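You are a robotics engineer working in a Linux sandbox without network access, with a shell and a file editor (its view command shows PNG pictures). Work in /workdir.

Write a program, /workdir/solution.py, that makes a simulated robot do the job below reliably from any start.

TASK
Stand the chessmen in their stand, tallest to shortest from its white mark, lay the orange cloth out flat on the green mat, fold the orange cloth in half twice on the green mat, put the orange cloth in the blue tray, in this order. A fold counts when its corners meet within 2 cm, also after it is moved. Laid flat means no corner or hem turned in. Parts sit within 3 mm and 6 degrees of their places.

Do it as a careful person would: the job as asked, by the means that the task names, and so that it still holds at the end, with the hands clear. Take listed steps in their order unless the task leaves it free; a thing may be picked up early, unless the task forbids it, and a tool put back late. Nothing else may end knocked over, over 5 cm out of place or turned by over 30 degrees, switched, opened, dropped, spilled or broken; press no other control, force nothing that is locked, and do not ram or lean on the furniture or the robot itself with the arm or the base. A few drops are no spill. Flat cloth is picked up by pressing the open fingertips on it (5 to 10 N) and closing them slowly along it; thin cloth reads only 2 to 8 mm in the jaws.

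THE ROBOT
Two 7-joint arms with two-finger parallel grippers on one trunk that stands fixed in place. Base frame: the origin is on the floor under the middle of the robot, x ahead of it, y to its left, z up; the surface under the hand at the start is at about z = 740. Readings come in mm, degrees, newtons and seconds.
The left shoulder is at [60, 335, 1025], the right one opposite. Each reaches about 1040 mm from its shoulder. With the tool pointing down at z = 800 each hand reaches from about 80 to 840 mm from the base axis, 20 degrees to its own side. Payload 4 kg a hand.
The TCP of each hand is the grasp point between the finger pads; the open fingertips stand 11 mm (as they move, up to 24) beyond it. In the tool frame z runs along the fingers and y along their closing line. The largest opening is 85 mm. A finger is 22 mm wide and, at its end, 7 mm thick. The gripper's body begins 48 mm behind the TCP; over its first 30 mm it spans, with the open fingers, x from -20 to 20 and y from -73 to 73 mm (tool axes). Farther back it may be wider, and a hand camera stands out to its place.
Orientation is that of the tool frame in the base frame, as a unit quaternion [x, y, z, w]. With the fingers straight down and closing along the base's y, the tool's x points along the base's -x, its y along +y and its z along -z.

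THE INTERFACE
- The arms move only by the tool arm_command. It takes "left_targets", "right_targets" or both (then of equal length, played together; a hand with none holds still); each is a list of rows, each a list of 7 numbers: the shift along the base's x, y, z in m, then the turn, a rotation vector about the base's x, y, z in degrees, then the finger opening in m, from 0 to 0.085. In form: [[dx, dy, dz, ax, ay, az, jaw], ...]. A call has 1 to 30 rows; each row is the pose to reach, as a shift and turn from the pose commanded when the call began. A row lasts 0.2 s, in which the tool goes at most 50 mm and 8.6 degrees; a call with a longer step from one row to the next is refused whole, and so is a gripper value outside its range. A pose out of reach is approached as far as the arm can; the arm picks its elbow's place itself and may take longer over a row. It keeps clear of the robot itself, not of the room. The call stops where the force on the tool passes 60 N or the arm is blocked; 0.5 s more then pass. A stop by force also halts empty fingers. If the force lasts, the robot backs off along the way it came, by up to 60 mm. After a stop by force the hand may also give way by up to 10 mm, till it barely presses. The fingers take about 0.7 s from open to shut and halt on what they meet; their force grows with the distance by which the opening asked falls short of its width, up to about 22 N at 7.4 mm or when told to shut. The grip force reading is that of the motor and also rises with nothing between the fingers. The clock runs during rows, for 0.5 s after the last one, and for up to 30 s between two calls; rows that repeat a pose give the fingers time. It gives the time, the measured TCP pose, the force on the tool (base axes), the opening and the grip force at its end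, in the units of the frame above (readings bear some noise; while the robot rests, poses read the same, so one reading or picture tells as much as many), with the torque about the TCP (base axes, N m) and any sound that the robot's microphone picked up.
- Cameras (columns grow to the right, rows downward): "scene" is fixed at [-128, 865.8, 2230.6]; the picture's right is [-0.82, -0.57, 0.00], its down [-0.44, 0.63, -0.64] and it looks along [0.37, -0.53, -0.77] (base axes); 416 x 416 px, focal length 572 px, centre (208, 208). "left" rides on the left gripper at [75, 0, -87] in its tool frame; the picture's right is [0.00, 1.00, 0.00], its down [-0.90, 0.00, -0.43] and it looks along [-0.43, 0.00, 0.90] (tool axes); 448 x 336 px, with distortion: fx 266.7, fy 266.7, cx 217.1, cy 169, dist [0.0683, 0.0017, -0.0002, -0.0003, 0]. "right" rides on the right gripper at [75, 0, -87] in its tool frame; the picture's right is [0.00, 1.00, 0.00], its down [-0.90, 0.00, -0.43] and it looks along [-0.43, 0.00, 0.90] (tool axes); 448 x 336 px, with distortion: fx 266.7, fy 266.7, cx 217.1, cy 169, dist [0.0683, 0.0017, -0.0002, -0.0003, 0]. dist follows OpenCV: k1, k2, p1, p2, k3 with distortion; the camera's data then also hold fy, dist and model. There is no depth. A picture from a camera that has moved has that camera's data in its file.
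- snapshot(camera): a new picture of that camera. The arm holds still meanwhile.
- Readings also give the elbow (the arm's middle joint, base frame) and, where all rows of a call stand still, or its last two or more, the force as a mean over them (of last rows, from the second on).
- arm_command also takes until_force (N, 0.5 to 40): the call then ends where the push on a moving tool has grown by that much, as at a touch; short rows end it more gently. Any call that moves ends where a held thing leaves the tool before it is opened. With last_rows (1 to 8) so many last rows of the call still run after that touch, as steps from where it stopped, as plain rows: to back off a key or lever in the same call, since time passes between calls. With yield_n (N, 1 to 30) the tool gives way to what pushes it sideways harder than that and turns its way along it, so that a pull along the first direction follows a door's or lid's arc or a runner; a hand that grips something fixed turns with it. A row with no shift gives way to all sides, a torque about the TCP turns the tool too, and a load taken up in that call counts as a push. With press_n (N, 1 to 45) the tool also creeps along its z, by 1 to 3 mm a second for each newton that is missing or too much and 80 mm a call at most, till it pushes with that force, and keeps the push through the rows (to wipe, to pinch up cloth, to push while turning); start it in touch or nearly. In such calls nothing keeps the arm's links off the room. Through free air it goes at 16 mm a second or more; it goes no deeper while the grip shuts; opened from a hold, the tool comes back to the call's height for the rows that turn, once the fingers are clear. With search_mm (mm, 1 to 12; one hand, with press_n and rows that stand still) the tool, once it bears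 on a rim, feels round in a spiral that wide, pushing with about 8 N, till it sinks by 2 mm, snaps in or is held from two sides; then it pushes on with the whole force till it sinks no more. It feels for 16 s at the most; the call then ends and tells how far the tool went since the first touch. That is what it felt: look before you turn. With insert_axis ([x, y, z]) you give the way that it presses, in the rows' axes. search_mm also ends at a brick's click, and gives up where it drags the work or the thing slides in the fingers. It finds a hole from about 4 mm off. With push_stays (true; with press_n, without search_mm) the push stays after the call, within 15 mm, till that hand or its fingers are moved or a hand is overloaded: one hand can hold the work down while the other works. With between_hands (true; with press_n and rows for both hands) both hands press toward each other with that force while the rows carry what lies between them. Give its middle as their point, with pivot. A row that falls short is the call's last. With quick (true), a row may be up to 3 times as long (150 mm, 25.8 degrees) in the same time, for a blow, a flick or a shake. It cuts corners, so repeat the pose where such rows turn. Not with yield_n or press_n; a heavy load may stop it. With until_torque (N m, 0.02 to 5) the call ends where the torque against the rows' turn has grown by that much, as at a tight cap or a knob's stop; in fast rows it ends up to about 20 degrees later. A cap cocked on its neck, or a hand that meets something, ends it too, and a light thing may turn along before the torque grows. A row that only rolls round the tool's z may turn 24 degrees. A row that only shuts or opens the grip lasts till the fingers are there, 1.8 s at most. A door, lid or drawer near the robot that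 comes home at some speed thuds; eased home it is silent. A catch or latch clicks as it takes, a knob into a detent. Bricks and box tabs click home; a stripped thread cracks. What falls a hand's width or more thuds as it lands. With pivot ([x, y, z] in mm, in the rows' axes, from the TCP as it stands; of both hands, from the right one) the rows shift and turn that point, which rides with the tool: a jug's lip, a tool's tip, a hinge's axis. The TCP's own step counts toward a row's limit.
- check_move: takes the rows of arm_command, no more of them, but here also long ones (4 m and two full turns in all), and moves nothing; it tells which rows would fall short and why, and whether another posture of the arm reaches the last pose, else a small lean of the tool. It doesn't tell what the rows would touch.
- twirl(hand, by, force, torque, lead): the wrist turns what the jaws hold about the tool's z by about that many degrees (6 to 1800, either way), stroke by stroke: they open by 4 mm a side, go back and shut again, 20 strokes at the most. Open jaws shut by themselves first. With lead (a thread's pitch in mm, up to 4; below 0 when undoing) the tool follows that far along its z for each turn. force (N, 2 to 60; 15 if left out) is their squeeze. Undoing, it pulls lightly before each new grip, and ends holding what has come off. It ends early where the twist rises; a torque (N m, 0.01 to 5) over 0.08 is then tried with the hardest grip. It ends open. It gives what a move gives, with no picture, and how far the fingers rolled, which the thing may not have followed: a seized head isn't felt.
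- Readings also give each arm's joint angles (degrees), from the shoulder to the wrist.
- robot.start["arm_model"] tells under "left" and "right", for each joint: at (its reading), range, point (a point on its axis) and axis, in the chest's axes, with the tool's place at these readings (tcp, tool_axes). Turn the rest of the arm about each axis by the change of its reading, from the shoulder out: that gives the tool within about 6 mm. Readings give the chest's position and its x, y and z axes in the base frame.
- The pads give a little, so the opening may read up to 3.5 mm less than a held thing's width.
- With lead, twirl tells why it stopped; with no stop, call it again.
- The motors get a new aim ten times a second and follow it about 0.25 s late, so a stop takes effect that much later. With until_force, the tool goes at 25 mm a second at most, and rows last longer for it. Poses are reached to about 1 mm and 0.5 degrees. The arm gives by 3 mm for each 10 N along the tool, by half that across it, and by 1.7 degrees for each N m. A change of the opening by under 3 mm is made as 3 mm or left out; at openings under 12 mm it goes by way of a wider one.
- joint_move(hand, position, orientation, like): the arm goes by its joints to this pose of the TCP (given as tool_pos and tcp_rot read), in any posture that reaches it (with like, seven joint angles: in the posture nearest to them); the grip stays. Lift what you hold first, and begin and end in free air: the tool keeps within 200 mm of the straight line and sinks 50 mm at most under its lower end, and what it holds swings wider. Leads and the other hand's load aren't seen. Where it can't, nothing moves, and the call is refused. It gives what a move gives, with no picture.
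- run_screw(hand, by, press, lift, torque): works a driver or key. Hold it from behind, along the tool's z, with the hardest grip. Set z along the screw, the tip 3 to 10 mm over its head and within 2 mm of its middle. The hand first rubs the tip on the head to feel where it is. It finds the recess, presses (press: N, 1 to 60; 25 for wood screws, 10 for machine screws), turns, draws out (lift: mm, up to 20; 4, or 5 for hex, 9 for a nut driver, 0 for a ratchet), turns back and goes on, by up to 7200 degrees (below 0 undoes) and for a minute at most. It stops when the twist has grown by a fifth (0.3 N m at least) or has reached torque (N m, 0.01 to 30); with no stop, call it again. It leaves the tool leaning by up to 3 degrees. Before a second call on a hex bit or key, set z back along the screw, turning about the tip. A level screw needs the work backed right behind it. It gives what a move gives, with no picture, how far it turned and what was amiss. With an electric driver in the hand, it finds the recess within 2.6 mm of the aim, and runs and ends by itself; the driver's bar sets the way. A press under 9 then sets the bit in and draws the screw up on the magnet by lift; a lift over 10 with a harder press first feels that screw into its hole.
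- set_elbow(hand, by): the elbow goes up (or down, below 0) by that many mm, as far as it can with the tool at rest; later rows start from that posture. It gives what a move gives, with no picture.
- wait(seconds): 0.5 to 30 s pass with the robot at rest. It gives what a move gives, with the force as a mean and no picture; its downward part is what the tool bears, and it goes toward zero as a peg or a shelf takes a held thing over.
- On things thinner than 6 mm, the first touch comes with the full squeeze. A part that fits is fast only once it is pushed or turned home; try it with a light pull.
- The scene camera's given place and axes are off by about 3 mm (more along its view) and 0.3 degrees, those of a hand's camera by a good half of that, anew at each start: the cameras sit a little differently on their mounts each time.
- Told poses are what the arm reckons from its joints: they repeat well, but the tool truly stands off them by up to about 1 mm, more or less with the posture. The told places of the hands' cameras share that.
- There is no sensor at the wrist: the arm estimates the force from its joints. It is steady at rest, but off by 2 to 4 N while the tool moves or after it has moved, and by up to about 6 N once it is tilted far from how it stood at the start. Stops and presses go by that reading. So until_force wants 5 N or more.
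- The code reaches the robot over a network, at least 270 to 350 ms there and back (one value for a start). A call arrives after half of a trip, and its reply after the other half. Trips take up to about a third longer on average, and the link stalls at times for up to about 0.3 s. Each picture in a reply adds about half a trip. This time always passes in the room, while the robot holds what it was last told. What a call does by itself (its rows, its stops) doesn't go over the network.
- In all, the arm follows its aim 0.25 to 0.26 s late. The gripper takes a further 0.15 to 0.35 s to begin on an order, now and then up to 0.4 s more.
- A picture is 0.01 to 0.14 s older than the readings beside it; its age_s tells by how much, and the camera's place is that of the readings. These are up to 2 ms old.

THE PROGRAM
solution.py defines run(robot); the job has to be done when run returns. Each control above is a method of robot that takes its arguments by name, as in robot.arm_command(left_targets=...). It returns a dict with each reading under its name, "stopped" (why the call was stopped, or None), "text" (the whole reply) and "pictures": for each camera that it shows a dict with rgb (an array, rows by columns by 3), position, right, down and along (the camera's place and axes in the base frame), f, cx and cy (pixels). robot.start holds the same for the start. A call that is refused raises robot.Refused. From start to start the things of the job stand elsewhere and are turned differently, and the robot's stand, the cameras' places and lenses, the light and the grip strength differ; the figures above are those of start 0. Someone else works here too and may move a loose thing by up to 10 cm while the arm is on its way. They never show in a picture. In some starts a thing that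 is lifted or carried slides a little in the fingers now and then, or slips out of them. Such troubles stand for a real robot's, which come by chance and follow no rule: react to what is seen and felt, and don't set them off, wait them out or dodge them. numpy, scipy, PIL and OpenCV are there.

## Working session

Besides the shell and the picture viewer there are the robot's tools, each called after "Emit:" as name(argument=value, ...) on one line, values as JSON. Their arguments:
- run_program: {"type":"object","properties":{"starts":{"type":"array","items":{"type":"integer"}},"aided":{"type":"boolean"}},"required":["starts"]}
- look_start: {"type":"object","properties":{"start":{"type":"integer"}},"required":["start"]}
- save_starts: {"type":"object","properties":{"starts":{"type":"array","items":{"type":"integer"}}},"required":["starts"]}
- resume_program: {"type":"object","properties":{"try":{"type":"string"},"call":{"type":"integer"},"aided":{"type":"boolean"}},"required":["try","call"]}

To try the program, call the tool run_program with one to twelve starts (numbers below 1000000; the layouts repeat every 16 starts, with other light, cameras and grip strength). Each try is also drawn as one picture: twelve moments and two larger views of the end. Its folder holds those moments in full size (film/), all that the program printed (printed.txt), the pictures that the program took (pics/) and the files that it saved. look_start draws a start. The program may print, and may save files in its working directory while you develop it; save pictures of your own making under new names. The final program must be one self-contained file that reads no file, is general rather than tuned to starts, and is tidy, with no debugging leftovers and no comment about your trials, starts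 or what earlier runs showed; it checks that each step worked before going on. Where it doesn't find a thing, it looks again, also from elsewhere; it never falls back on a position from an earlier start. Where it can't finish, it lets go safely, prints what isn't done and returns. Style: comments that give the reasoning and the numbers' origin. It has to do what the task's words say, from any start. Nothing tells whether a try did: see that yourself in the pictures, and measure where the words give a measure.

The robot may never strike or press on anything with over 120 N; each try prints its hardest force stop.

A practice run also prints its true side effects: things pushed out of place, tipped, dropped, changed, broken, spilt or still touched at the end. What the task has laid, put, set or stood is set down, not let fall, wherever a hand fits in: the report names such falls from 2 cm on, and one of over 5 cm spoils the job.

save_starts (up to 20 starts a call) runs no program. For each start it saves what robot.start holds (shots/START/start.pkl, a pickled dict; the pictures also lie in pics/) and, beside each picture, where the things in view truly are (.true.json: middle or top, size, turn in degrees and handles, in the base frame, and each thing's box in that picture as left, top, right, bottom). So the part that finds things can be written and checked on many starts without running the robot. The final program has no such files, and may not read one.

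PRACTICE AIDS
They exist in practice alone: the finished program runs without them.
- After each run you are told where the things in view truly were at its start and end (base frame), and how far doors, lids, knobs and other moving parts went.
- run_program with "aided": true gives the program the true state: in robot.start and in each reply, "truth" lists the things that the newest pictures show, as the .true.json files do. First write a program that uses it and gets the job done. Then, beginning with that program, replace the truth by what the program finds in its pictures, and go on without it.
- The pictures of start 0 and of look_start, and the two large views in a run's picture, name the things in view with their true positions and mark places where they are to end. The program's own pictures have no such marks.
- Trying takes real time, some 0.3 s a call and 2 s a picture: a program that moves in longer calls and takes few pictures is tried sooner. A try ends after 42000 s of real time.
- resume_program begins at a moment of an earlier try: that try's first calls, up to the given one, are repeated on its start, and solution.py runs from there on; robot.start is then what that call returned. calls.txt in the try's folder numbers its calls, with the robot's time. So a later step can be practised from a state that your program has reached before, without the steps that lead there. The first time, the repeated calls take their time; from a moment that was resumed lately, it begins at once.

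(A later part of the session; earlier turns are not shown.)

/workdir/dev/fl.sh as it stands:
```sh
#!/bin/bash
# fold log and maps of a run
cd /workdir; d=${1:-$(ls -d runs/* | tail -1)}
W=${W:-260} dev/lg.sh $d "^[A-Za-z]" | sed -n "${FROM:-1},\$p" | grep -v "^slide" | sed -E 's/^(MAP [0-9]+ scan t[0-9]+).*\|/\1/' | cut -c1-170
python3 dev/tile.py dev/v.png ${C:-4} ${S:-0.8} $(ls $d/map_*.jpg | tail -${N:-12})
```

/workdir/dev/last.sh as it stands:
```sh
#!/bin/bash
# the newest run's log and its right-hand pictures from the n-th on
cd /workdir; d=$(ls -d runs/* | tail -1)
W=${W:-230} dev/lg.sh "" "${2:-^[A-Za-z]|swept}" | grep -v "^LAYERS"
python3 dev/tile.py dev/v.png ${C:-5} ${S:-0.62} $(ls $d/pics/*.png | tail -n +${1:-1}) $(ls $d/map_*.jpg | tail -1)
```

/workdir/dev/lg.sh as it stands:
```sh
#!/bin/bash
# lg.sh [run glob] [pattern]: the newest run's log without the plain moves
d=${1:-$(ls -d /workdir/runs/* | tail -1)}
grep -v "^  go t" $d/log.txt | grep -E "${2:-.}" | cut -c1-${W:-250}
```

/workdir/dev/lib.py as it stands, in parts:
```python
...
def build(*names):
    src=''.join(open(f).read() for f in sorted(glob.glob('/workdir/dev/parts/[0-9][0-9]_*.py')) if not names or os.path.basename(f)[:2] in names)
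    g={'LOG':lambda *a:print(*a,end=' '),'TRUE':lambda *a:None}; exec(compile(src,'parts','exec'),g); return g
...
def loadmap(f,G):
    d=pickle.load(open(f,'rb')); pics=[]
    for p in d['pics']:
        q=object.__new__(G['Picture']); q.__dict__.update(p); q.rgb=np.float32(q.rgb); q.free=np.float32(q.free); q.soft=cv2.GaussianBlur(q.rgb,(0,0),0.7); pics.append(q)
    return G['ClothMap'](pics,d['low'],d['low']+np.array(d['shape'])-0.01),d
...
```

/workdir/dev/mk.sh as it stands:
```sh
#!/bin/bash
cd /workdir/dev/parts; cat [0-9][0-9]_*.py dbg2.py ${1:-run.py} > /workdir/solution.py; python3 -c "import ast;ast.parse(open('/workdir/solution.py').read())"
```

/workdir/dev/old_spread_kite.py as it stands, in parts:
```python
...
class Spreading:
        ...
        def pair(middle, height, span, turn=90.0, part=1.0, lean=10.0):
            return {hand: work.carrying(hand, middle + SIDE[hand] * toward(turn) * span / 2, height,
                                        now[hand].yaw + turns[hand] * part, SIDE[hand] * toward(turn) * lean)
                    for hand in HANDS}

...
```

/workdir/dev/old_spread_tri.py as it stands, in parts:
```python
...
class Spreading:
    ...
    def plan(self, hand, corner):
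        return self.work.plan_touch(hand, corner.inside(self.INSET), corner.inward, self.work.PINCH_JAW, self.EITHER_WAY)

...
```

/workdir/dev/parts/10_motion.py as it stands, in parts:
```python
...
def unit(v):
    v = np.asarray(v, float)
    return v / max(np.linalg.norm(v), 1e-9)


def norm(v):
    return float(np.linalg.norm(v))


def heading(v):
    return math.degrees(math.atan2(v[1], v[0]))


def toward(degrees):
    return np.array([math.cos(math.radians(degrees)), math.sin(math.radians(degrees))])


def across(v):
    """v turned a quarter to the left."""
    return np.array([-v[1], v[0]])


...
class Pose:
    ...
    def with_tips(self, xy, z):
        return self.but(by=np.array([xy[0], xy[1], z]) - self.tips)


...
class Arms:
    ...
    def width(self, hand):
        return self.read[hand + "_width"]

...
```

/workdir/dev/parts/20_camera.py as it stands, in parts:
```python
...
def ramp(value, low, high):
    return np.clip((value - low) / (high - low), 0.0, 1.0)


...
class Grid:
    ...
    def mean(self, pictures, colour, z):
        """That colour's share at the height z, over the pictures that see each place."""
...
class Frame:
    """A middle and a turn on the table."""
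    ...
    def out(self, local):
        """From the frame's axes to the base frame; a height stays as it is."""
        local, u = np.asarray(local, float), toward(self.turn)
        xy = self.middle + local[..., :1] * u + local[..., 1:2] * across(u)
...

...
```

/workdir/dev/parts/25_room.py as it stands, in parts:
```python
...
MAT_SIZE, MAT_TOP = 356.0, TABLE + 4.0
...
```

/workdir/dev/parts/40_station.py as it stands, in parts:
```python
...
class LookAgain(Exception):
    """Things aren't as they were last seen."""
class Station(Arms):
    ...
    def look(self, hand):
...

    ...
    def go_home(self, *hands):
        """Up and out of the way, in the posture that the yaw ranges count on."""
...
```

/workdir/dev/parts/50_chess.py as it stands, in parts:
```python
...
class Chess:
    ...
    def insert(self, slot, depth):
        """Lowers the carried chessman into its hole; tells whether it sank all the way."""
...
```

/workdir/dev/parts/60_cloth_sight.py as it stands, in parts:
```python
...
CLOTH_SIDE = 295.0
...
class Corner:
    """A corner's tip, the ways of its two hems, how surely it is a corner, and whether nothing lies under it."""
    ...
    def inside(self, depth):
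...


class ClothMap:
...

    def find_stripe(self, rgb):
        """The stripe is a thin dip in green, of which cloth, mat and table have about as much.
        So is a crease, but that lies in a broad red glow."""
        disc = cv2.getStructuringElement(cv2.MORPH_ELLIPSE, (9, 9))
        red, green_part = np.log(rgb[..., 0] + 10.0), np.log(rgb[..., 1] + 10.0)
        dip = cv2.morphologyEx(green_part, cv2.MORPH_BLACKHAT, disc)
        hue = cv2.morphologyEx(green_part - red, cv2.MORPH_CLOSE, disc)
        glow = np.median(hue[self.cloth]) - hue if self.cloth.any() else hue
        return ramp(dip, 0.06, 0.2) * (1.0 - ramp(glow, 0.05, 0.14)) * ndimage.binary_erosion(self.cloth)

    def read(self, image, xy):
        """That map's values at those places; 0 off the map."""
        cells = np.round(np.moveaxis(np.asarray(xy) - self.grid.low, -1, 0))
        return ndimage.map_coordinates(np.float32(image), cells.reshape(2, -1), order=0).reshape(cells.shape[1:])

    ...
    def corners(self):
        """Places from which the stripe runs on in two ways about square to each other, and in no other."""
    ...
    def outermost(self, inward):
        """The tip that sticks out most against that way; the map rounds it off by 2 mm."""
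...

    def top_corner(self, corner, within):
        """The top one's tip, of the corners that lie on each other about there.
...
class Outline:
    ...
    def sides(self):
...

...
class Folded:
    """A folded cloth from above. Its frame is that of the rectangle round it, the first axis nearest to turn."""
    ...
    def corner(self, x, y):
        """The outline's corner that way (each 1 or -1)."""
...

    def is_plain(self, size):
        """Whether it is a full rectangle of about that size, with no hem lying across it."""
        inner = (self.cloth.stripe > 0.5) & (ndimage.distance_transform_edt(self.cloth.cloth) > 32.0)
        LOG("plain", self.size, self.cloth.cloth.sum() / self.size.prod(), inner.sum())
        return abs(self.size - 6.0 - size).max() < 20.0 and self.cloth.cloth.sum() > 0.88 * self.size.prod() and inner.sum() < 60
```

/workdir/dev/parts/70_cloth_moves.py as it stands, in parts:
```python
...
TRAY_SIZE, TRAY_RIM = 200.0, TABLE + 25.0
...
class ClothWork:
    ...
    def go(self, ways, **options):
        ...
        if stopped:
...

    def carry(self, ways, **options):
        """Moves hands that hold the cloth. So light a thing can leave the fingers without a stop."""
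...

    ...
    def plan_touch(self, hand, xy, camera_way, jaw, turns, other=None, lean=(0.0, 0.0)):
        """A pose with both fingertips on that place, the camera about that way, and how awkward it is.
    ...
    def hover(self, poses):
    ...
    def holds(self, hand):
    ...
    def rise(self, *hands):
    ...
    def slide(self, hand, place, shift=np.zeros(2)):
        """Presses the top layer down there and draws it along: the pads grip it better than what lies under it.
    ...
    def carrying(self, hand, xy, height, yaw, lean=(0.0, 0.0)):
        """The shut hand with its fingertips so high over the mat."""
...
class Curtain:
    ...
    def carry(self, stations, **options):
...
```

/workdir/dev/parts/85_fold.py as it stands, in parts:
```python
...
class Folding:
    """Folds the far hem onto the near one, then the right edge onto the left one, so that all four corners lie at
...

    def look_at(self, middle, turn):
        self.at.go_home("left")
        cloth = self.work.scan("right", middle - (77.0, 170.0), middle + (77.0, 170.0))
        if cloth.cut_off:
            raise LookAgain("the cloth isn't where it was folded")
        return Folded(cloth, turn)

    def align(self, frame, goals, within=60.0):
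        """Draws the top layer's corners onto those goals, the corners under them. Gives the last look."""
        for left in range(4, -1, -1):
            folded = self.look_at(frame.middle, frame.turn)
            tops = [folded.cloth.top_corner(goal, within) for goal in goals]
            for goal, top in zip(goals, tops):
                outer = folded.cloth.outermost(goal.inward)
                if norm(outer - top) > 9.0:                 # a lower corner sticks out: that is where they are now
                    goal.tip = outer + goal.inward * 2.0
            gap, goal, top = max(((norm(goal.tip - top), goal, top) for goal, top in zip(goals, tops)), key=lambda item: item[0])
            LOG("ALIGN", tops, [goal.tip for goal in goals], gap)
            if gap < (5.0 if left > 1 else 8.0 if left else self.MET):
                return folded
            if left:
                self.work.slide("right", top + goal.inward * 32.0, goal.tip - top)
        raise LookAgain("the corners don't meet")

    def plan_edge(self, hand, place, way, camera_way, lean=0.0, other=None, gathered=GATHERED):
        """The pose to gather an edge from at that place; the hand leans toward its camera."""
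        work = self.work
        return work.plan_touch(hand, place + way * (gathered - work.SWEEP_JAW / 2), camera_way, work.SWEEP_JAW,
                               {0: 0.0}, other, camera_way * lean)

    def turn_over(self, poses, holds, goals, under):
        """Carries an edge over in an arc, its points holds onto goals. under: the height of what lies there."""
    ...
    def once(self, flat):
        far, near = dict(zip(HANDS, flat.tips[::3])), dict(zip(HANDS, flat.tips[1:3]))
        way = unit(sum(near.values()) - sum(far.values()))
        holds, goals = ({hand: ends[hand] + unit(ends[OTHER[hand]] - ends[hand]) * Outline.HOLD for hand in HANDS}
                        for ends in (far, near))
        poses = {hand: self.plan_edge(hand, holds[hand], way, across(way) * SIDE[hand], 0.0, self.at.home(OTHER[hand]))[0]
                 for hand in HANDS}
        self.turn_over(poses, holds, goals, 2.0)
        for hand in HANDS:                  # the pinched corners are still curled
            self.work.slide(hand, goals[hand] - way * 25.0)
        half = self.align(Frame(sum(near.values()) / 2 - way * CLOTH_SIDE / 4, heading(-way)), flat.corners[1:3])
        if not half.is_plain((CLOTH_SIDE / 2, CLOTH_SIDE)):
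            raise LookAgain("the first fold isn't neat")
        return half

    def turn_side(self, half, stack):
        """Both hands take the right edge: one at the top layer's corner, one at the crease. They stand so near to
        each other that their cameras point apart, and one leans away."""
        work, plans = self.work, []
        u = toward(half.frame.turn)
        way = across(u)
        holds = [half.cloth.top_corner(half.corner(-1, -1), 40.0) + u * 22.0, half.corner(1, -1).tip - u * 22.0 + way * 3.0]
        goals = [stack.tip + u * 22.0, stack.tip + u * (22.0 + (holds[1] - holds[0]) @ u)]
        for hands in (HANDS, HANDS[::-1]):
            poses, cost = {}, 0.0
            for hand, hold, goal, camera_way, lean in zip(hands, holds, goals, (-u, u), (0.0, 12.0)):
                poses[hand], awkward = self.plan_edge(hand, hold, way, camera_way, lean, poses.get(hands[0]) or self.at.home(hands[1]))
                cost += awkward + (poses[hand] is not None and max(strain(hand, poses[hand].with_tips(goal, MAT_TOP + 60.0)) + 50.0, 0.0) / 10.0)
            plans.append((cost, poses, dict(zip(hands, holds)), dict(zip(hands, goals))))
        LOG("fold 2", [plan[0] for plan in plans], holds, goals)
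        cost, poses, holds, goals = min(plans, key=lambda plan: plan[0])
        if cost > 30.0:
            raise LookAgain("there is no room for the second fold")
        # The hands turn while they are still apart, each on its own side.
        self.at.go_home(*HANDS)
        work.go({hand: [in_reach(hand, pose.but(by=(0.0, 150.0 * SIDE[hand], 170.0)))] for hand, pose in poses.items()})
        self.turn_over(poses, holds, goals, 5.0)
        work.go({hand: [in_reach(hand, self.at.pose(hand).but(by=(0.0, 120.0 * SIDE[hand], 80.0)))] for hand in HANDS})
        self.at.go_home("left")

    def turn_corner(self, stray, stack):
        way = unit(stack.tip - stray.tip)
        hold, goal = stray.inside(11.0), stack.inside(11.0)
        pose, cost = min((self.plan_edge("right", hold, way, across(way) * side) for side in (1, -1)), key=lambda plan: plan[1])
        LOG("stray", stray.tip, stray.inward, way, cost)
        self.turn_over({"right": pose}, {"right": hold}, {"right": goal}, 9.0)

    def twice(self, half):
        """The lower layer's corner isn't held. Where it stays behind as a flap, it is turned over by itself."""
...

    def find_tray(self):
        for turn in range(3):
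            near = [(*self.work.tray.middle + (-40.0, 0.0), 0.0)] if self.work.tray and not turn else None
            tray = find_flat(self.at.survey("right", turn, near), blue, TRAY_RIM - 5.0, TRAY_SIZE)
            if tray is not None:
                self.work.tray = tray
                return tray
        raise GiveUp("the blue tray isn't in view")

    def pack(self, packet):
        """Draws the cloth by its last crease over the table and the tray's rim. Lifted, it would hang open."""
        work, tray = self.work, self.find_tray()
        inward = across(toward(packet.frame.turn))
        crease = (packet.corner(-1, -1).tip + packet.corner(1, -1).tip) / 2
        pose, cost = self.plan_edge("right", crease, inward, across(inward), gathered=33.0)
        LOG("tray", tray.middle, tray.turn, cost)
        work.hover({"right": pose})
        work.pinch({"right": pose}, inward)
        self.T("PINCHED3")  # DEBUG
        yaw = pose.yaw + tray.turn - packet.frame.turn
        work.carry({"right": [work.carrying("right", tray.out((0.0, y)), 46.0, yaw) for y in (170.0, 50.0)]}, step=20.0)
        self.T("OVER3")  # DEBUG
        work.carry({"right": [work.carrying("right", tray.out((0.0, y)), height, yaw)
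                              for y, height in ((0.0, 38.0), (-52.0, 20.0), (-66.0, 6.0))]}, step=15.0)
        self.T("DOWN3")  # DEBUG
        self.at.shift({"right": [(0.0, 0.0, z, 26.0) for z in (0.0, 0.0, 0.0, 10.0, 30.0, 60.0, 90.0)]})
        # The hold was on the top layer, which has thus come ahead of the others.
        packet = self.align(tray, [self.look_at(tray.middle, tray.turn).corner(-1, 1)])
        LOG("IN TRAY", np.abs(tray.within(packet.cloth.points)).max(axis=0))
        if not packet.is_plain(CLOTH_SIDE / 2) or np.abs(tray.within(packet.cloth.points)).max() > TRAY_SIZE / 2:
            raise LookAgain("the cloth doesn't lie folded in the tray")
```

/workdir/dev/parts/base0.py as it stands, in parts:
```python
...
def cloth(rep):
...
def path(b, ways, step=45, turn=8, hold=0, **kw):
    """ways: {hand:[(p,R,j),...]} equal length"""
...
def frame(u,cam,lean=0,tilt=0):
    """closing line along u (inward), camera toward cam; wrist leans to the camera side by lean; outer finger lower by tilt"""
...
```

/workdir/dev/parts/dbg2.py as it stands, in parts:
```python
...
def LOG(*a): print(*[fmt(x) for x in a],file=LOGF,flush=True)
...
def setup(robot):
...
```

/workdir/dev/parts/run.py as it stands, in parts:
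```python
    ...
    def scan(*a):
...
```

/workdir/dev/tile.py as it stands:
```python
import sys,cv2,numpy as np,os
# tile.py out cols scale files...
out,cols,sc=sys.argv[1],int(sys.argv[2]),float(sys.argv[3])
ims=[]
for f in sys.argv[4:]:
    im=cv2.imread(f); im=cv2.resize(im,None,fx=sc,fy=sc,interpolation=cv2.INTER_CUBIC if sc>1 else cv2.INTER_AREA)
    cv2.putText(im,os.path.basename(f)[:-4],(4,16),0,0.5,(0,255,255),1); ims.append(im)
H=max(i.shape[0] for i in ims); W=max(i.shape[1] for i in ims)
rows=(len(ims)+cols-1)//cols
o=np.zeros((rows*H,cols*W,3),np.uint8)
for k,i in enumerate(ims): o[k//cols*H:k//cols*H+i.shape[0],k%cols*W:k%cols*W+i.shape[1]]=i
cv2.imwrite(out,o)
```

View /workdir/dev/v.png

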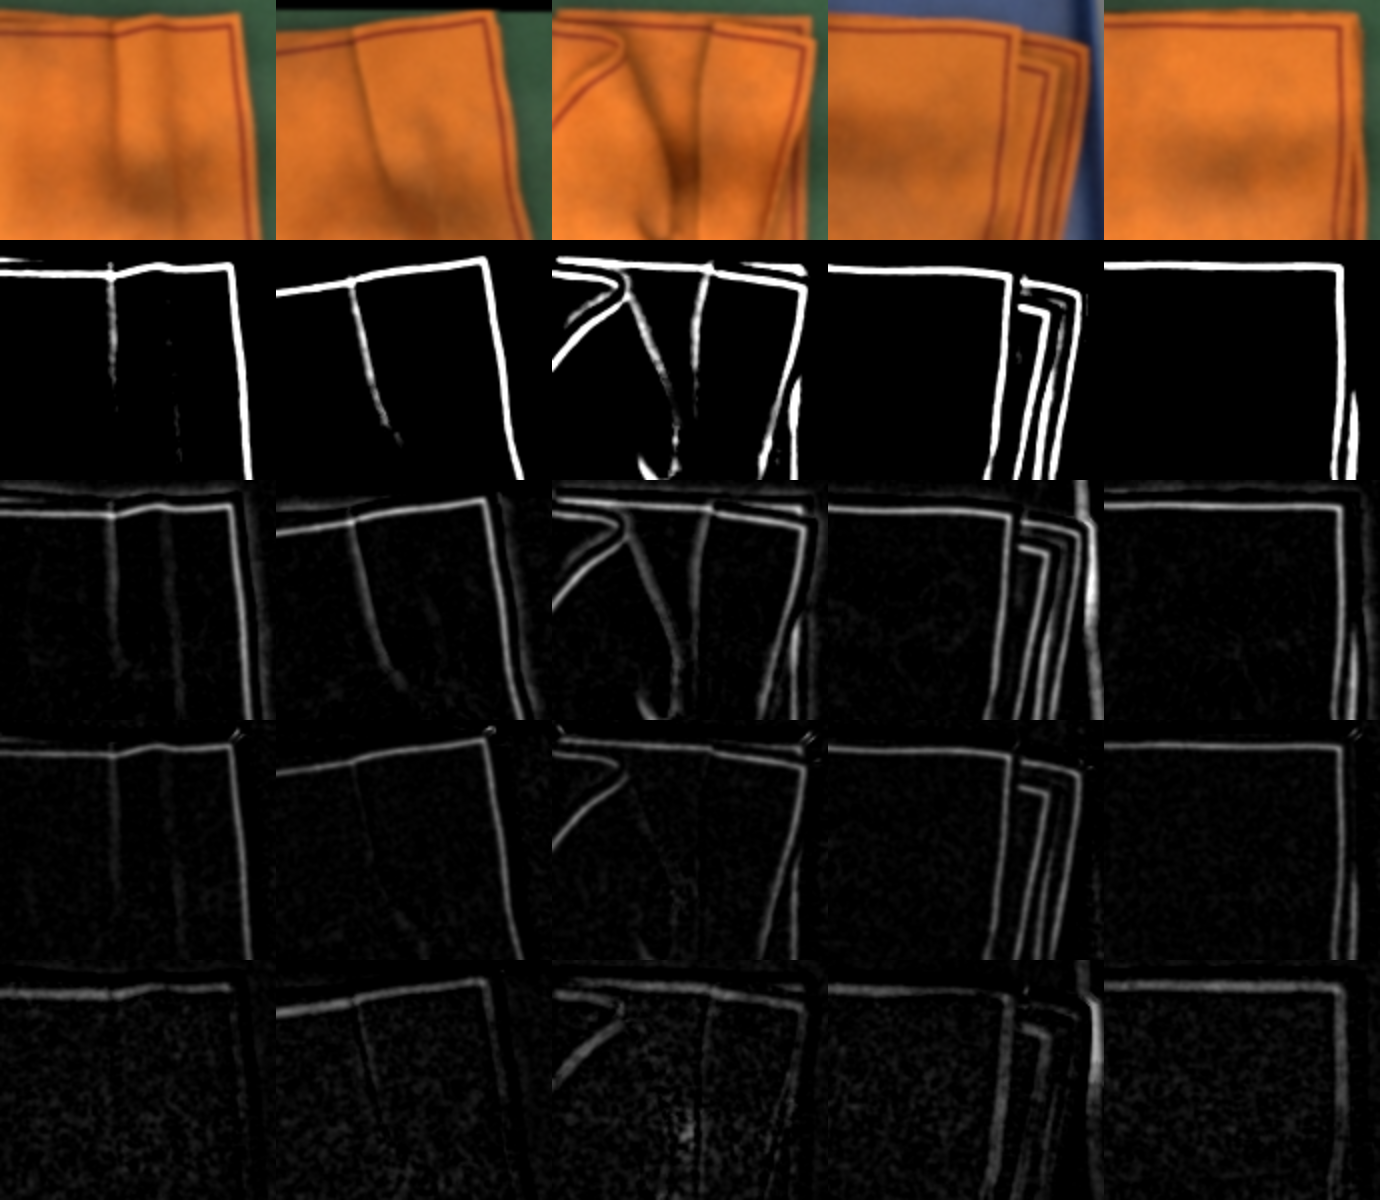

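```bash
cd /workdir && ls runs/03[3-8]*/map*scan.pkl | wc -l && cat > dev/o5.py <<'EOF'
import sys,glob,time; sys.path.insert(0,'dev'); from lib import *
G=build(); ramp=G['ramp']; CM=G['ClothMap']; old=CM.find_stripe; LV=[]
def new(lo,hi):
    def f(self,rgb):
        s=old(self,rgb); disc=cv2.getStructuringElement(cv2.MORPH_ELLIPSE,(9,9))
        h=cv2.morphologyEx(np.log(rgb[...,1]+10)-np.log(rgb[...,0]+10),cv2.MORPH_BLACKHAT,disc)
        level=np.percentile(h[s>0.8],70) if (s>0.8).any() else 1; LV.append(level)
        return s*ramp(h/level,lo,hi)
    return f
res={}
for f in sorted(glob.glob('runs/03[678]*/map*scan.pkl')):
    for name,fn in (('old',old),('a',new(0.25,0.55)),('b',new(0.35,0.65))):
        CM.find_stripe=fn; m,d=loadmap(f,G)
        if not d['truth']: continue
        T=np.array(d['truth']['own_corners'])[:,:2]; cs=m.corners(); r=res.setdefault(name,np.zeros(6))
        for c in cs:
            ok=np.linalg.norm(T-c.tip,axis=1).min()<12
            r[(0 if ok else 1)+(0 if c.score>0.6 else 2)]+=1
        o=G['Outline'](m); r[4]+=o.hem.mean(); r[5]+=(~o.hem).sum() if m.openness>0.96 else 0
print(res,np.percentile(LV,[0,5,50,95,100]).round(3).tolist())
EOF
time python3 dev/o5.py
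```

```text
335Traceback (most recent call last):
  File "/workdir/dev/o5.py", line 19, in <module>
    o=G['Outline'](m); r[4]+=o.hem.mean(); r[5]+=(~o.hem).sum() if m.openness>0.96 else 0
  File "parts", line 1264, in __init__
ValueError: max() iterable argument is empty

real	0m2.825s
user	0m2.771s
sys	0m0.218s
```

```bash
cd /workdir && sed -i "s/if not d\['truth'\]: continue/if not d['truth'] or m.openness<0.05: continue/" dev/o5.py && time python3 dev/o5.py
```

```text
{'old': array([220. ,  34. ,  73. , 360. ,  84.4,   0. ]), 'a': array([213. ,  13. ,  50. , 166. ,  80.6,   0. ]), 'b': array([213. ,  10. ,  38. , 133. ,  79.7,  22. ])} [0.093, 0.108, 0.145, 0.178, 1.0]
real	1m52.198s
user	1m45.740s
sys	0m6.522s
```

```bash
cd /workdir && python3 - <<'EOF'
f='dev/parts/60_cloth_sight.py'; s=open(f).read()
a=s.index('    def find_stripe'); b=s.index('    def read(')
s=s[:a]+'''    def find_stripe(self, rgb):
        """The stripe is a thin dip in green, of which cloth, mat and table have about as much. So is a crease, but
        that lies in a broad red glow, and is hardly redder than its sides. How much redder the stripe looks goes
        with the camera's sharpness."""
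        disc = cv2.getStructuringElement(cv2.MORPH_ELLIPSE, (9, 9))
        red, green_part = np.log(rgb[..., 0] + 10.0), np.log(rgb[..., 1] + 10.0)
        dip = cv2.morphologyEx(green_part, cv2.MORPH_BLACKHAT, disc)
        hue = cv2.morphologyEx(green_part - red, cv2.MORPH_CLOSE, disc)
        glow, redder = np.median(hue[self.cloth]) - hue if self.cloth.any() else hue, hue - (green_part - red)
        lines = ramp(dip, 0.06, 0.2) * (1.0 - ramp(glow, 0.05, 0.14)) * ndimage.binary_erosion(self.cloth)
        usual = np.percentile(redder[lines > 0.8], 70) if (lines > 0.8).any() else 0.0
        return lines * ramp(redder / max(usual, 0.09), 0.25, 0.55)

'''+s[b:]
open(f,'w').write(s)
f='dev/parts/85_fold.py'; s=open(f).read()
s=s.replace("half.corner(1, -1).tip - u * 22.0 + way * 3.0]","half.corner(1, -1).tip - u * 10.0 + way * 1.0]")
s=s.replace("hold, goal = stray.inside(11.0), stack.inside(11.0)","hold, goal = stray.inside(6.0), stack.inside(11.0) + stack.hems[1] * 12.0")
s=s.replace("holds = [half.cloth.top_corner(half.corner(-1, -1), 40.0) + u * 22.0,","holds = [half.cloth.top_corner(half.corner(-1, -1), 40.0) + u * 22.0,")
s=s.replace("goals = [stack.tip + u * 22.0, stack.tip + u * (22.0 + (holds[1] - holds[0]) @ u)]","goals = [stack.tip + u * 18.0, stack.tip + u * (18.0 + (holds[1] - holds[0]) @ u)]")
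s=s.replace("middle - (77.0, 170.0), middle + (77.0, 170.0))","middle - (80.0, 170.0), middle + (74.0, 170.0))")
open(f,'w').write(s)
EOF
cat > dev/parts/e8.py <<'EOF'
def run(robot):
    at,w=setup(robot); f=Folding(w)
    f.pack(f.twice(f.look_at(np.array([436.0,18.0]),0.0)))
EOF
bash dev/mk.sh e8.py
```

```text
(no output)
```

Emit:
resume_program(try="055_start2", call=159, aided=true)

```text
start 2: the program crashed; ended at 563 s after 135 calls; force stops 0; side effects: none; picture: runs/057_start2/film.png
truly, at the start (base frame, mm): walnut display stand middle [564.0, 392.0, 750.0], turned -107.0 degrees; brass king middle [429.0, 331.0, 780.0], turned -112.0 degrees; brass queen middle [379.0, 227.0, 775.0], turned -27.0 degrees; brass bishop middle [470.0, 264.0, 770.0], turned 26.0 degrees; brass rook middle [381.0, 334.0, 765.0], turned -32.0 degrees; brass pawn middle [333.0, 231.0, 761.0], turned 56.0 degrees; brass pawn middle [425.0, 479.0, 761.0], turned -101.0 degrees; orange cloth middle [726.0, -320.0, 758.0], its own corners [[649.0, -272.0, 743.0], [640.0, -360.0, 753.0], [825.0, -323.0, 743.0], [736.0, -219.0, 743.0]], 32% lying open; green mat top [512.0, 20.0, 744.0], turned 90.0 degrees; blue tray top [431.0, -339.0, 744.0], turned 94.0 degrees; blue tray middle [431.0, -339.0, 752.0], turned -86.0 degrees; chessmen leaflet middle [786.0, 320.0, 873.0], turned -90.0 degrees
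truly, at the end (base frame, mm): walnut display stand middle [564.0, 392.0, 750.0], turned -107.0 degrees; brass king middle [429.0, 331.0, 780.0], turned -112.0 degrees; brass queen middle [379.0, 227.0, 775.0], turned -27.0 degrees; brass bishop middle [470.0, 264.0, 770.0], turned 26.0 degrees; brass rook middle [381.0, 334.0, 765.0], turned -32.0 degrees; brass pawn middle [333.0, 231.0, 761.0], turned 56.0 degrees; brass pawn middle [425.0, 479.0, 761.0], turned -101.0 degrees; orange cloth middle [432.0, -354.0, 750.0], its own corners [[375.0, -275.0, 746.0], [372.0, -276.0, 745.0], [372.0, -356.0, 772.0], [376.0, -273.0, 753.0]], 26% lying open; green mat top [512.0, 20.0, 744.0], turned 90.0 degrees; blue tray top [431.0, -339.0, 744.0], turned 94.0 degrees; blue tray middle [431.0, -339.0, 752.0], turned -86.0 degrees
Traceback (most recent call last):
  File "solution.py", line 1992, in run
    f.pack(f.twice(f.look_at(np.array([436.0,18.0]),0.0)))
    ~~~~~~^^^^^^^^^^^^^^^^^^^^^^^^^^^^^^^^^^^^^^^^^^^^^^^^
  File "solution.py", line 1937, in pack
    raise LookAgain("the cloth doesn't lie folded in the tray")
<run_path>.LookAgain: the cloth doesn't lie folded in the tray
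```

```bash
cd /workdir && dev/fl.sh
```

```text
MAP 1 scan t336 [[[363 164 748] [362 165 745] [362 -128 745] [366 -127 753]] 758.00 0.51]
fold 2 [5.06 1.20] [[385.9 -131.1] [496.4 -133.4]] [[379.8 164.1] [490.2 164.9]]
PINCHED 5.10 2.70 [[[363 164 748] [362 165 745] [376 -120 754] [365 -64 776]] top 792.00 max 285.34 pairs 57.07]
OVER 5.10 2.70 [[[363 165 747] [362 165 745] [395 37 759] [363 105 756]] top 775.00 max 132.19 pairs 75.15]
LET GO 45.30 44.70 [[[362 166 747] [362 165 745] [388 53 754] [358 144 761]] top 778.00 max 115.95 pairs 95.82]
MAP 2 scan t390 [[[362 166 747] [362 165 745] [388 53 754] [357 143 758]] 778.00 0.26]
MAP 3 scan t392 [[[362 166 747] [362 165 745] [388 53 754] [357 143 758]] 778.00 0.26]
ALIGN [[355.5 142.8]] [[362.4 162.7]] 21.05
MAP 4 scan t405 [[[365 172 748] [362 165 745] [376 70 768] [365 169 756]] 780.00 0.27]
ALIGN [[361.8 168.7]] [[362.4 162.7]] 6.05
MAP 5 scan t418 [[[365 169 748] [361 165 745] [378 66 765] [364 165 755]] 781.00 0.27]
ALIGN [[361.7 164.2]] [[362.4 162.7]] 1.63
stray [375.8 63.6] [0.4 0.9] [-0.1 1. ] 0.00
PINCHED 45.30 2.70 [[[368 176 746] [361 165 745] [368 122 766] [360 191 750]] top 792.00 max 69.46 pairs 43.57]
OVER 45.30 2.70 [[[363 164 747] [361 165 745] [373 73 750] [353 175 750]] top 784.00 max 103.94 pairs 91.55]
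LET GO 45.30 45.30 [[[363 164 747] [361 165 745] [367 89 752] [353 175 749]] top 782.00 max 87.13 pairs 75.11]
MAP 6 scan t448 [[[363 165 747] [361 165 745] [366 88 752] [353 176 750]] 782.00 0.27]
MAP 7 scan t450 [[[363 165 747] [361 165 745] [366 88 752] [353 176 750]] 782.00 0.27]
ALIGN [[351.5 175.3]] [[362.4 162.7]] 16.58
MAP 8 scan t461 [[[363 165 747] [361 165 745] [368 84 755] [357 168 754]] 782.00 0.26]
ALIGN [[355.5 167.7]] [[362.4 162.7]] 8.50
MAP 9 scan t473 [[[363 165 747] [361 165 745] [367 85 755] [358 168 754]] 782.00 0.26]
ALIGN [[356.3 167.1]] [[362.4 162.7]] 7.55
MAP 10 scan t486 [[[363 165 747] [361 165 745] [368 84 754] [360 166 754]] 782.00 0.26]
ALIGN [[358. 165.4]] [[362.4 162.7]] 5.15
stray [365.5 81.3] [0.5 0.8] [-0. 1.] 0.00
PINCHED 45.30 2.70 [[[363 178 746] [361 174 745] [369 151 772] [353 195 746]] top 796.00 max 46.82 pairs 24.35 [[2 4 1] [0 0 0] [8 -23 27] [-8 21 1]]]
OVER 45.30 2.70 [[[356 155 747] [355 156 745] [366 83 754] [340 165 748]] top 773.00 max 86.02 pairs 72.69]
LET GO 45.30 44.70 [[[356 156 747] [355 156 745] [366 88 771] [340 166 748]] top 774.00 max 82.22 pairs 68.73]
MAP 11 scan t515 [[[356 155 747] [355 156 745] [368 91 776] [341 165 748]] 776.00 0.27]
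MAP 12 scan t517 [[[356 155 747] [355 156 745] [368 91 776] [341 165 748]] 776.00 0.27]
ALIGN [[341. 165.1]] [[362.4 162.7]] 21.49
MAP 13 scan t530 [[[362 157 747] [355 157 745] [374 91 773] [359 164 752]] 773.00 0.26]
ALIGN [[360.2 165. ]] [[362.4 162.7]] 3.14
plain [153.5 155.5] 0.95 51
tray [431.5 -342. ] 4.20 0.00
PINCHED3 45.30 6.00 [[[357 167 747] [353 166 745] [366 102 770] [356 176 751]] top 799.00 max 74.67 pairs 65.31]
OVER3 45.30 6.00 [[[352 -186 743] [348 -186 741] [361 -217 798] [351 -179 745]] top 815.00 max 39.29 pairs 32.28 [[4 0 2] [0 0 0] [13 -31 57] [3 7 4]]]
DOWN3 45.30 6.00 [[[377 -273 747] [373 -274 745] [373 -355 772] [377 -272 753]] top 782.00 max 83.10 pairs 81.00]
MAP 14 scan t561 [[[375 -275 746] [372 -276 745] [372 -356 772] [376 -273 753]] 772.00 0.26]
MAP 15 scan t563 [[[375 -275 746] [372 -276 745] [372 -356 772] [376 -273 753]] 772.00 0.26]
ALIGN [[375. -274.7]] [[374.7 -275.8]] 1.09
IN TRAY [88.3 100.1]
plain [152.9 155.4] 0.93 74
```

View /workdir/dev/v.png

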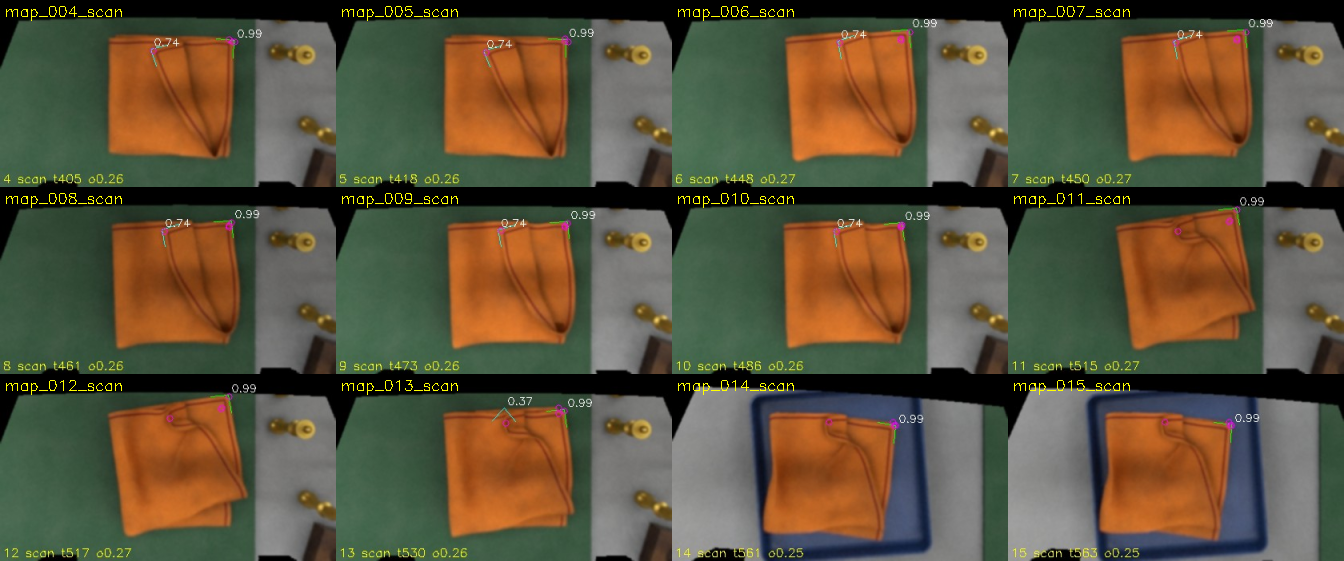

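```bash
cd /workdir && grep "snapshot" runs/057_start2/calls.txt | sed -n '/ 39[0-9]\.\| 40[0-9]\.\| 41[0-9]\./p' | cut -c1-60; cat > dev/parts/e8.py <<'EOF'
def run(robot):
    at,w=setup(robot); f=Folding(w)
    stack=Corner(np.array([362.0,164.0]),[toward(0),toward(-90)],1,True)
    for _ in range(2):
        fo=f.look_at(np.array([436.0,91.0]),0.0)
        stray=next((c for c in fo.cloth.corners() if c.score>0.4 and norm(c.tip-stack.tip)>40),None)
        if stray is None: break
        a,b=stray.tip+stray.inward*4,stack.inside(11.0); way=unit(b-a); a=a-way*28
        pose,cost=w.plan_touch('right',a,across(way),0.0,{0:0.0,180:0.0})
        w.hover({'right':pose}); w.go({'right':[pose.with_tips(a,MAT_TOP+H)]},step=18.0,rest=1); f.T('DOWN')
        for part in (0.35,0.7,1.0):
            w.go({'right':[pose.with_tips(a+(b-a)*part,MAT_TOP+H)]},step=10.0); f.T('BRUSH')
        w.rise('right')
H=9.0
EOF
bash dev/mk.sh e8.py
```

```text
191 392.0 s snapshot
199 405.8 s snapshot
207 418.4 s snapshot
```

Emit:
resume_program(try="057_start2", call=207, aided=true)

```text
start 2: the program ran to its end; ended at 457 s after 20 calls; force stops 0; side effects: none; picture: runs/058_start2/film.png
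truly, at the start (base frame, mm): walnut display stand middle [564.0, 392.0, 750.0], turned -107.0 degrees; brass king middle [429.0, 331.0, 780.0], turned -112.0 degrees; brass queen middle [379.0, 227.0, 775.0], turned -27.0 degrees; brass bishop middle [470.0, 264.0, 770.0], turned 26.0 degrees; brass rook middle [381.0, 334.0, 765.0], turned -32.0 degrees; brass pawn middle [333.0, 231.0, 761.0], turned 56.0 degrees; brass pawn middle [425.0, 479.0, 761.0], turned -101.0 degrees; orange cloth middle [726.0, -320.0, 758.0], its own corners [[649.0, -272.0, 743.0], [640.0, -360.0, 753.0], [825.0, -323.0, 743.0], [736.0, -219.0, 743.0]], 32% lying open; green mat top [512.0, 20.0, 744.0], turned 90.0 degrees; blue tray top [431.0, -339.0, 744.0], turned 94.0 degrees; blue tray middle [431.0, -339.0, 752.0], turned -86.0 degrees; chessmen leaflet middle [786.0, 320.0, 873.0], turned -90.0 degrees
truly, at the end (base frame, mm): walnut display stand middle [564.0, 392.0, 750.0], turned -107.0 degrees; brass king middle [429.0, 331.0, 780.0], turned -112.0 degrees; brass queen middle [379.0, 227.0, 775.0], turned -27.0 degrees; brass bishop middle [470.0, 264.0, 770.0], turned 26.0 degrees; brass rook middle [381.0, 334.0, 765.0], turned -32.0 degrees; brass pawn middle [333.0, 231.0, 761.0], turned 56.0 degrees; brass pawn middle [425.0, 479.0, 761.0], turned -101.0 degrees; orange cloth middle [429.0, 95.0, 748.0], its own corners [[365.0, 169.0, 749.0], [361.0, 165.0, 745.0], [360.0, 149.0, 749.0], [364.0, 167.0, 755.0]], 27% lying open; green mat top [512.0, 20.0, 744.0], turned 90.0 degrees; blue tray top [431.0, -339.0, 744.0], turned 94.0 degrees; chessmen leaflet middle [786.0, 320.0, 873.0], turned -90.0 degrees
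```

```bash
cd /workdir && dev/last.sh 3 | cut -c1-200
```

```text
MAP 1 scan t437 open 0.26 [[[361 166] 0.99 F e1] [[376 64] 0.74  e3]] | [[[365 169 748] [361 165 745] [378 66 765] [364 165 755]] 781.00 0.27]
DOWN 85.20 0.00 [[[365 169 748] [361 165 745] [377 67 768] [364 166 755]] top 781.00 max 102.70 pairs 99.30]
BRUSH 85.20 0.00 [[[365 169 749] [361 165 745] [362 150 750] [364 167 755]] top 780.00 max 19.24 pairs 15.03 [[4 4 4] [0 0 0] [1 -15 5] [3 2 10]]]
BRUSH 85.20 0.00 [[[365 169 749] [361 165 745] [361 150 750] [364 167 755]] top 780.00 max 19.42 pairs 15.00 [[4 4 4] [0 0 0] [0 -15 5] [3 2 10]]]
BRUSH 85.20 0.00 [[[365 169 749] [361 165 745] [359 149 749] [364 167 754]] top 780.00 max 20.88 pairs 16.12 [[4 4 4] [0 0 0] [-2 -16 4] [3 2 9]]]
MAP 2 scan t456 open 0.26 [[[362 170] 0.50 F e3] [[355 150] 0.50  e5]] | [[[365 169 749] [361 165 745] [360 149 749] [364 167 755]] 780.00 0.27]
```

View /workdir/dev/v.png

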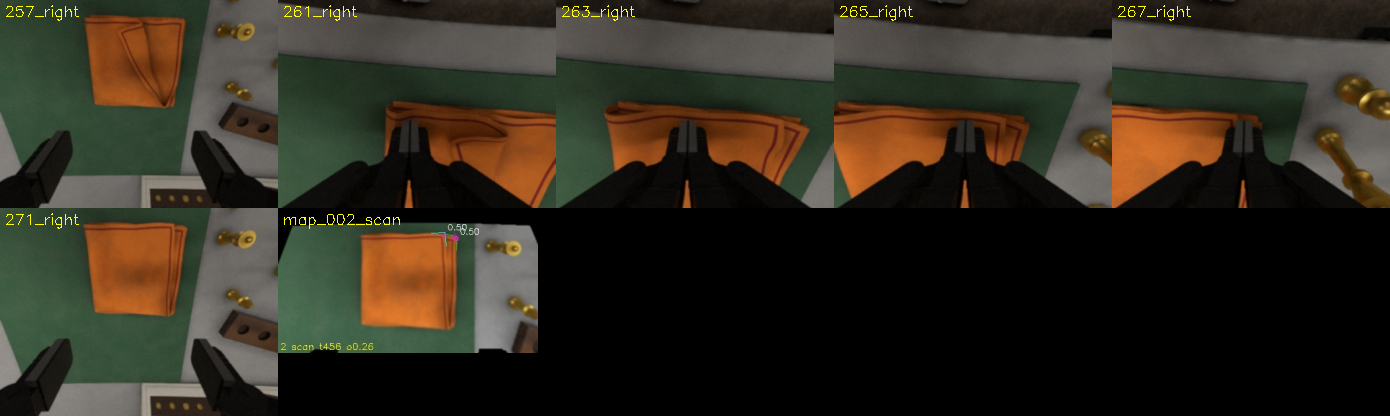

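```bash
cd /workdir && cat > dev/o3.py <<'EOF'
import sys,glob,time; sys.path.insert(0,'dev'); from lib import *
from scipy import ndimage
G=build(); out=[]
for f in sorted(sum([glob.glob(f'runs/{a}/map_*_scan.pkl') for a in sys.argv[1:]],[])):
    m,d=loadmap(f,G)
    if m.openness>0.7 or not d['truth']: continue
    T=np.array(d['truth']['own_corners']); L=G['Folded'](m,0.0); D=np.linalg.norm(T[:,None,:2]-T[None,:,:2],axis=-1)
    depth=ndimage.distance_transform_edt(m.cloth); c=m.course*np.exp(-2j*np.radians(L.frame.turn))
    diag=np.abs(c.imag)>np.abs(c.real)*0.85; s=m.stripe>0.5
    out.append('%s:%s sp%d d14 %d d18 %d in40 %d'%(f[5:8],f[-12:-9].lstrip('0'),D.max(),(s&diag&(depth>14)).sum(),(s&diag&(depth>18)).sum(),(s&(depth>40)).sum()))
print(' | '.join(out))
EOF
python3 dev/o3.py '039*' '040*' '049*' '05*'
```

```text
039:4 sp300 d14 0 d18 0 in40 0 | 039:5 sp179 d14 244 d18 181 in40 284 | 039:6 sp181 d14 129 d18 55 in40 240 | 040:1 sp300 d14 0 d18 0 in40 0 | 040:2 sp209 d14 151 d18 120 in40 49 | 049:2 sp294 d14 0 d18 0 in40 0 | 050:1 sp294 d14 0 d18 0 in40 0 | 050:2 sp19 d14 0 d18 0 in40 0 | 051:1 sp19 d14 0 d18 0 in40 0 | 051:2 sp9 d14 0 d18 0 in40 0 | 051:3 sp35 d14 74 d18 74 in40 0 | 052:1 sp9 d14 0 d18 0 in40 0 | 052:2 sp30 d14 44 d18 40 in40 21 | 053:1 sp9 d14 0 d18 0 in40 0 | 053:2 sp14 d14 0 d18 0 in40 0 | 054:1 sp9 d14 0 d18 0 in40 0 | 054:2 sp39 d14 69 d18 68 in40 24 | 055:2 sp293 d14 0 d18 0 in40 0 | 055:3 sp182 d14 253 d18 186 in40 20 | 055:4 sp182 d14 250 d18 184 in40 7 | 055:5 sp179 d14 241 d18 192 in40 7 | 055:6 sp131 d14 609 d18 529 in40 16 | 056:1 sp182 d14 222 d18 163 in40 0 | 056:2 sp182 d14 218 d18 152 in40 1 | 056:3 sp183 d14 234 d18 167 in40 17 | 056:4 sp23 d14 0 d18 0 in40 0 | 056:5 sp23 d14 0 d18 0 in40 0 | 056:6 sp6 d14 0 d18 0 in40 0 |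 056:7 sp34 d14 0 d18 0 in40 0 | 056:8 sp24 d14 0 d18 0 in40 0 | 057:1 sp293 d14 0 d18 0 in40 0 | 057:2 sp115 d14 501 d18 480 in40 260 | 057:3 sp115 d14 497 d18 482 in40 251 | 057:4 sp102 d14 426 d18 424 in40 272 | 057:5 sp103 d14 415 d18 414 in40 270 | 057:6 sp88 d14 293 d18 275 in40 268 | 057:7 sp88 d14 300 d18 283 in40 270 | 057:8 sp84 d14 295 d18 281 in40 266 | 057:9 sp83 d14 283 d18 265 in40 253 | 057:10 sp82 d14 297 d18 280 in40 258 | 057:11 sp78 d14 223 d18 197 in40 1 | 057:12 sp78 d14 229 d18 199 in40 1 | 057:13 sp74 d14 148 d18 138 in40 1 | 057:14 sp83 d14 143 d18 140 in40 14 | 057:15 sp83 d14 143 d18 129 in40 13 | 058:1 sp103 d14 423 d18 423 in40 278 | 058:2 sp20 d14 0 d18 0 in40 0
```

```bash
cd /workdir && python3 - <<'EOF'
f='dev/parts/60_cloth_sight.py'; s=open(f).read()
a=s.index('    def is_plain')
s=s[:a]+'''    def is_plain(self, size):
        """Whether it is a full rectangle of about that size (the creases bulge by 6 mm), with no hem lying across it."""
        cloth, depth = self.cloth, ndimage.distance_transform_edt(self.cloth.cloth)
        course = cloth.course * np.exp(-2j * math.radians(self.frame.turn))
        astray = (cloth.stripe > 0.5) & ((depth > 40.0) | (depth > 14.0) & (abs(course.imag) > 0.85 * abs(course.real)))
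        LOG("plain", self.size, cloth.cloth.sum() / self.size.prod(), astray.sum())
        return abs(self.size - 6.0 - size).max() < 20.0 and cloth.cloth.sum() > 0.88 * self.size.prod() and astray.sum() < 90
'''
open(f,'w').write(s)
f='dev/parts/85_fold.py'; s=open(f).read()
a=s.index('    def align'); b=s.index('    def plan_edge')
s=s[:a]+'''    def align(self, folded, goals, within=60.0):
        """Draws the top layer's corners onto those goals, the corners under them. Gives the last look."""
        for tolerance in (5.0, 5.0, 7.0, 9.0, self.MET):
            tops = [folded.cloth.top_corner(goal, within) for goal in goals]
            for goal, top in zip(goals, tops):
                outer = folded.cloth.outermost(goal.inward)
                if norm(outer - top) > 9.0:                 # a lower corner sticks out: that is where they are now
                    goal.tip = outer + goal.inward * 2.0
            goal, top = max(zip(goals, tops), key=lambda pair: norm(pair[0].tip - pair[1]))
            gap = goal.tip - top
            LOG("ALIGN", tops, [goal.tip for goal in goals], norm(gap))
            if norm(gap) < tolerance:
                return folded
            if tolerance < self.MET:
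                self.work.slide("right", top + goal.inward * 32.0, gap + unit(gap) * 1.5)       # it springs back a little
                folded = self.look_at(folded.frame)
        raise LookAgain("the corners don't meet")

'''+s[b:]
s=s.replace('''    def look_at(self, middle, turn):
        self.at.go_home("left")
        cloth = self.work.scan("right", middle - (80.0, 170.0), middle + (74.0, 170.0))''','''    def look_at(self, frame):
        self.at.go_home("left")
        cloth = self.work.scan("right", frame.middle - (80.0, 170.0), frame.middle + (74.0, 170.0))''')
s=s.replace("return Folded(cloth, turn)","return Folded(cloth, frame.turn)")
s=s.replace("half = self.align(Frame(sum(near.values()) / 2 - way * CLOTH_SIDE / 4, heading(-way)), flat.corners[1:3])","half = self.look_at(Frame(sum(near.values()) / 2 - way * CLOTH_SIDE / 4, heading(-way)))\n        half = self.align(half, flat.corners[1:3])")
a=s.index('    def turn_corner'); b=s.index('    def find_tray')
s=s[:a]+'''    def open_flap(self, packet, stack):
        """Turns the top layer's corner over onto the stack. A flap too short to pinch springs open when the shut
        fingers brush it, just high enough to pass over four flat layers."""
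        work, goal = self.work, stack.inside(11.0)
        strays = [corner for corner in packet.cloth.corners() if corner.score > 0.4 and norm(corner.tip - stack.tip) > 45.0
                  and corner.inward @ unit(stack.tip - corner.tip) > 0.5]
        tip = strays[0].inside(5.0) if strays else stack.inside(28.0) + stack.hems[1] * 95.0
        way = unit(goal - tip)
        LOG("flap", tip, len(strays), norm(goal - tip))
        if norm(goal - tip) > 125.0:
            pose, _ = min((self.plan_edge("right", tip, way, across(way) * side) for side in (1, -1)), key=lambda plan: plan[1])
            self.turn_over({"right": pose}, {"right": tip}, {"right": goal + stack.hems[1] * 12.0}, 9.0)
        else:
            pose, _ = work.plan_touch("right", tip - way * 22.0, across(way), 0.0, {0: 0.0, 180: 0.5})
            work.hover({"right": pose})
            work.go({"right": [pose.with_tips(xy, MAT_TOP + 9.0) for xy in (tip - way * 22.0, goal)]}, step=12.0)
            work.rise("right")

    def twice(self, half):
        """The lower layer's corner isn't held, so it may stay behind as a flap."""
        stack = half.corner(-1, 1)
        stack.tip = (stack.tip + half.cloth.top_corner(stack, 40.0)) / 2
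        frame = Frame(half.frame.out((0.0, CLOTH_SIDE / 4)), half.frame.turn)
        self.turn_side(half, stack)
        for _ in range(3):
            self.work.slide("right", stack.inside(28.0))
            packet = self.look_at(frame)
            if packet.is_plain(CLOTH_SIDE / 2):
                return self.align(packet, [stack])
            self.open_flap(self.align(packet, [stack], 40.0), stack)
        raise LookAgain("the second fold isn't neat")

'''+s[b:]
s=s.replace('''        work.carry({"right": [work.carrying("right", tray.out((0.0, y)), height, yaw)
                              for y, height in ((0.0, 38.0), (-52.0, 20.0), (-66.0, 6.0))]}, step=15.0)''','''        # With the inner layers in the jaws too, the crease lies farther beyond the fingertips and the rest is shorter.
        end = -48.0 if self.at.width("right") > 4.3 else -64.0
        work.carry({"right": [work.carrying("right", tray.out((0.0, y)), height, yaw)
                              for y, height in ((0.0, 38.0), (end + 14.0, 20.0), (end, 6.0))]}, step=15.0)''')
s=s.replace("packet = self.align(tray, [self.look_at(tray.middle, tray.turn).corner(-1, 1)])","packet = self.look_at(tray)\n        packet = self.align(packet, [packet.corner(-1, 1)])")
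s=s.replace(".max() > TRAY_SIZE / 2:",".max() > TRAY_SIZE / 2 + 4.0:")
s=s.replace("half.corner(1, -1).tip - u * 10.0 + way * 1.0]","half.corner(1, -1).tip - u * 10.0 + way]")
open(f,'w').write(s)
EOF
bash dev/mk.sh run.py; python3 dev/undef.py u
```

```text
unused setup
```

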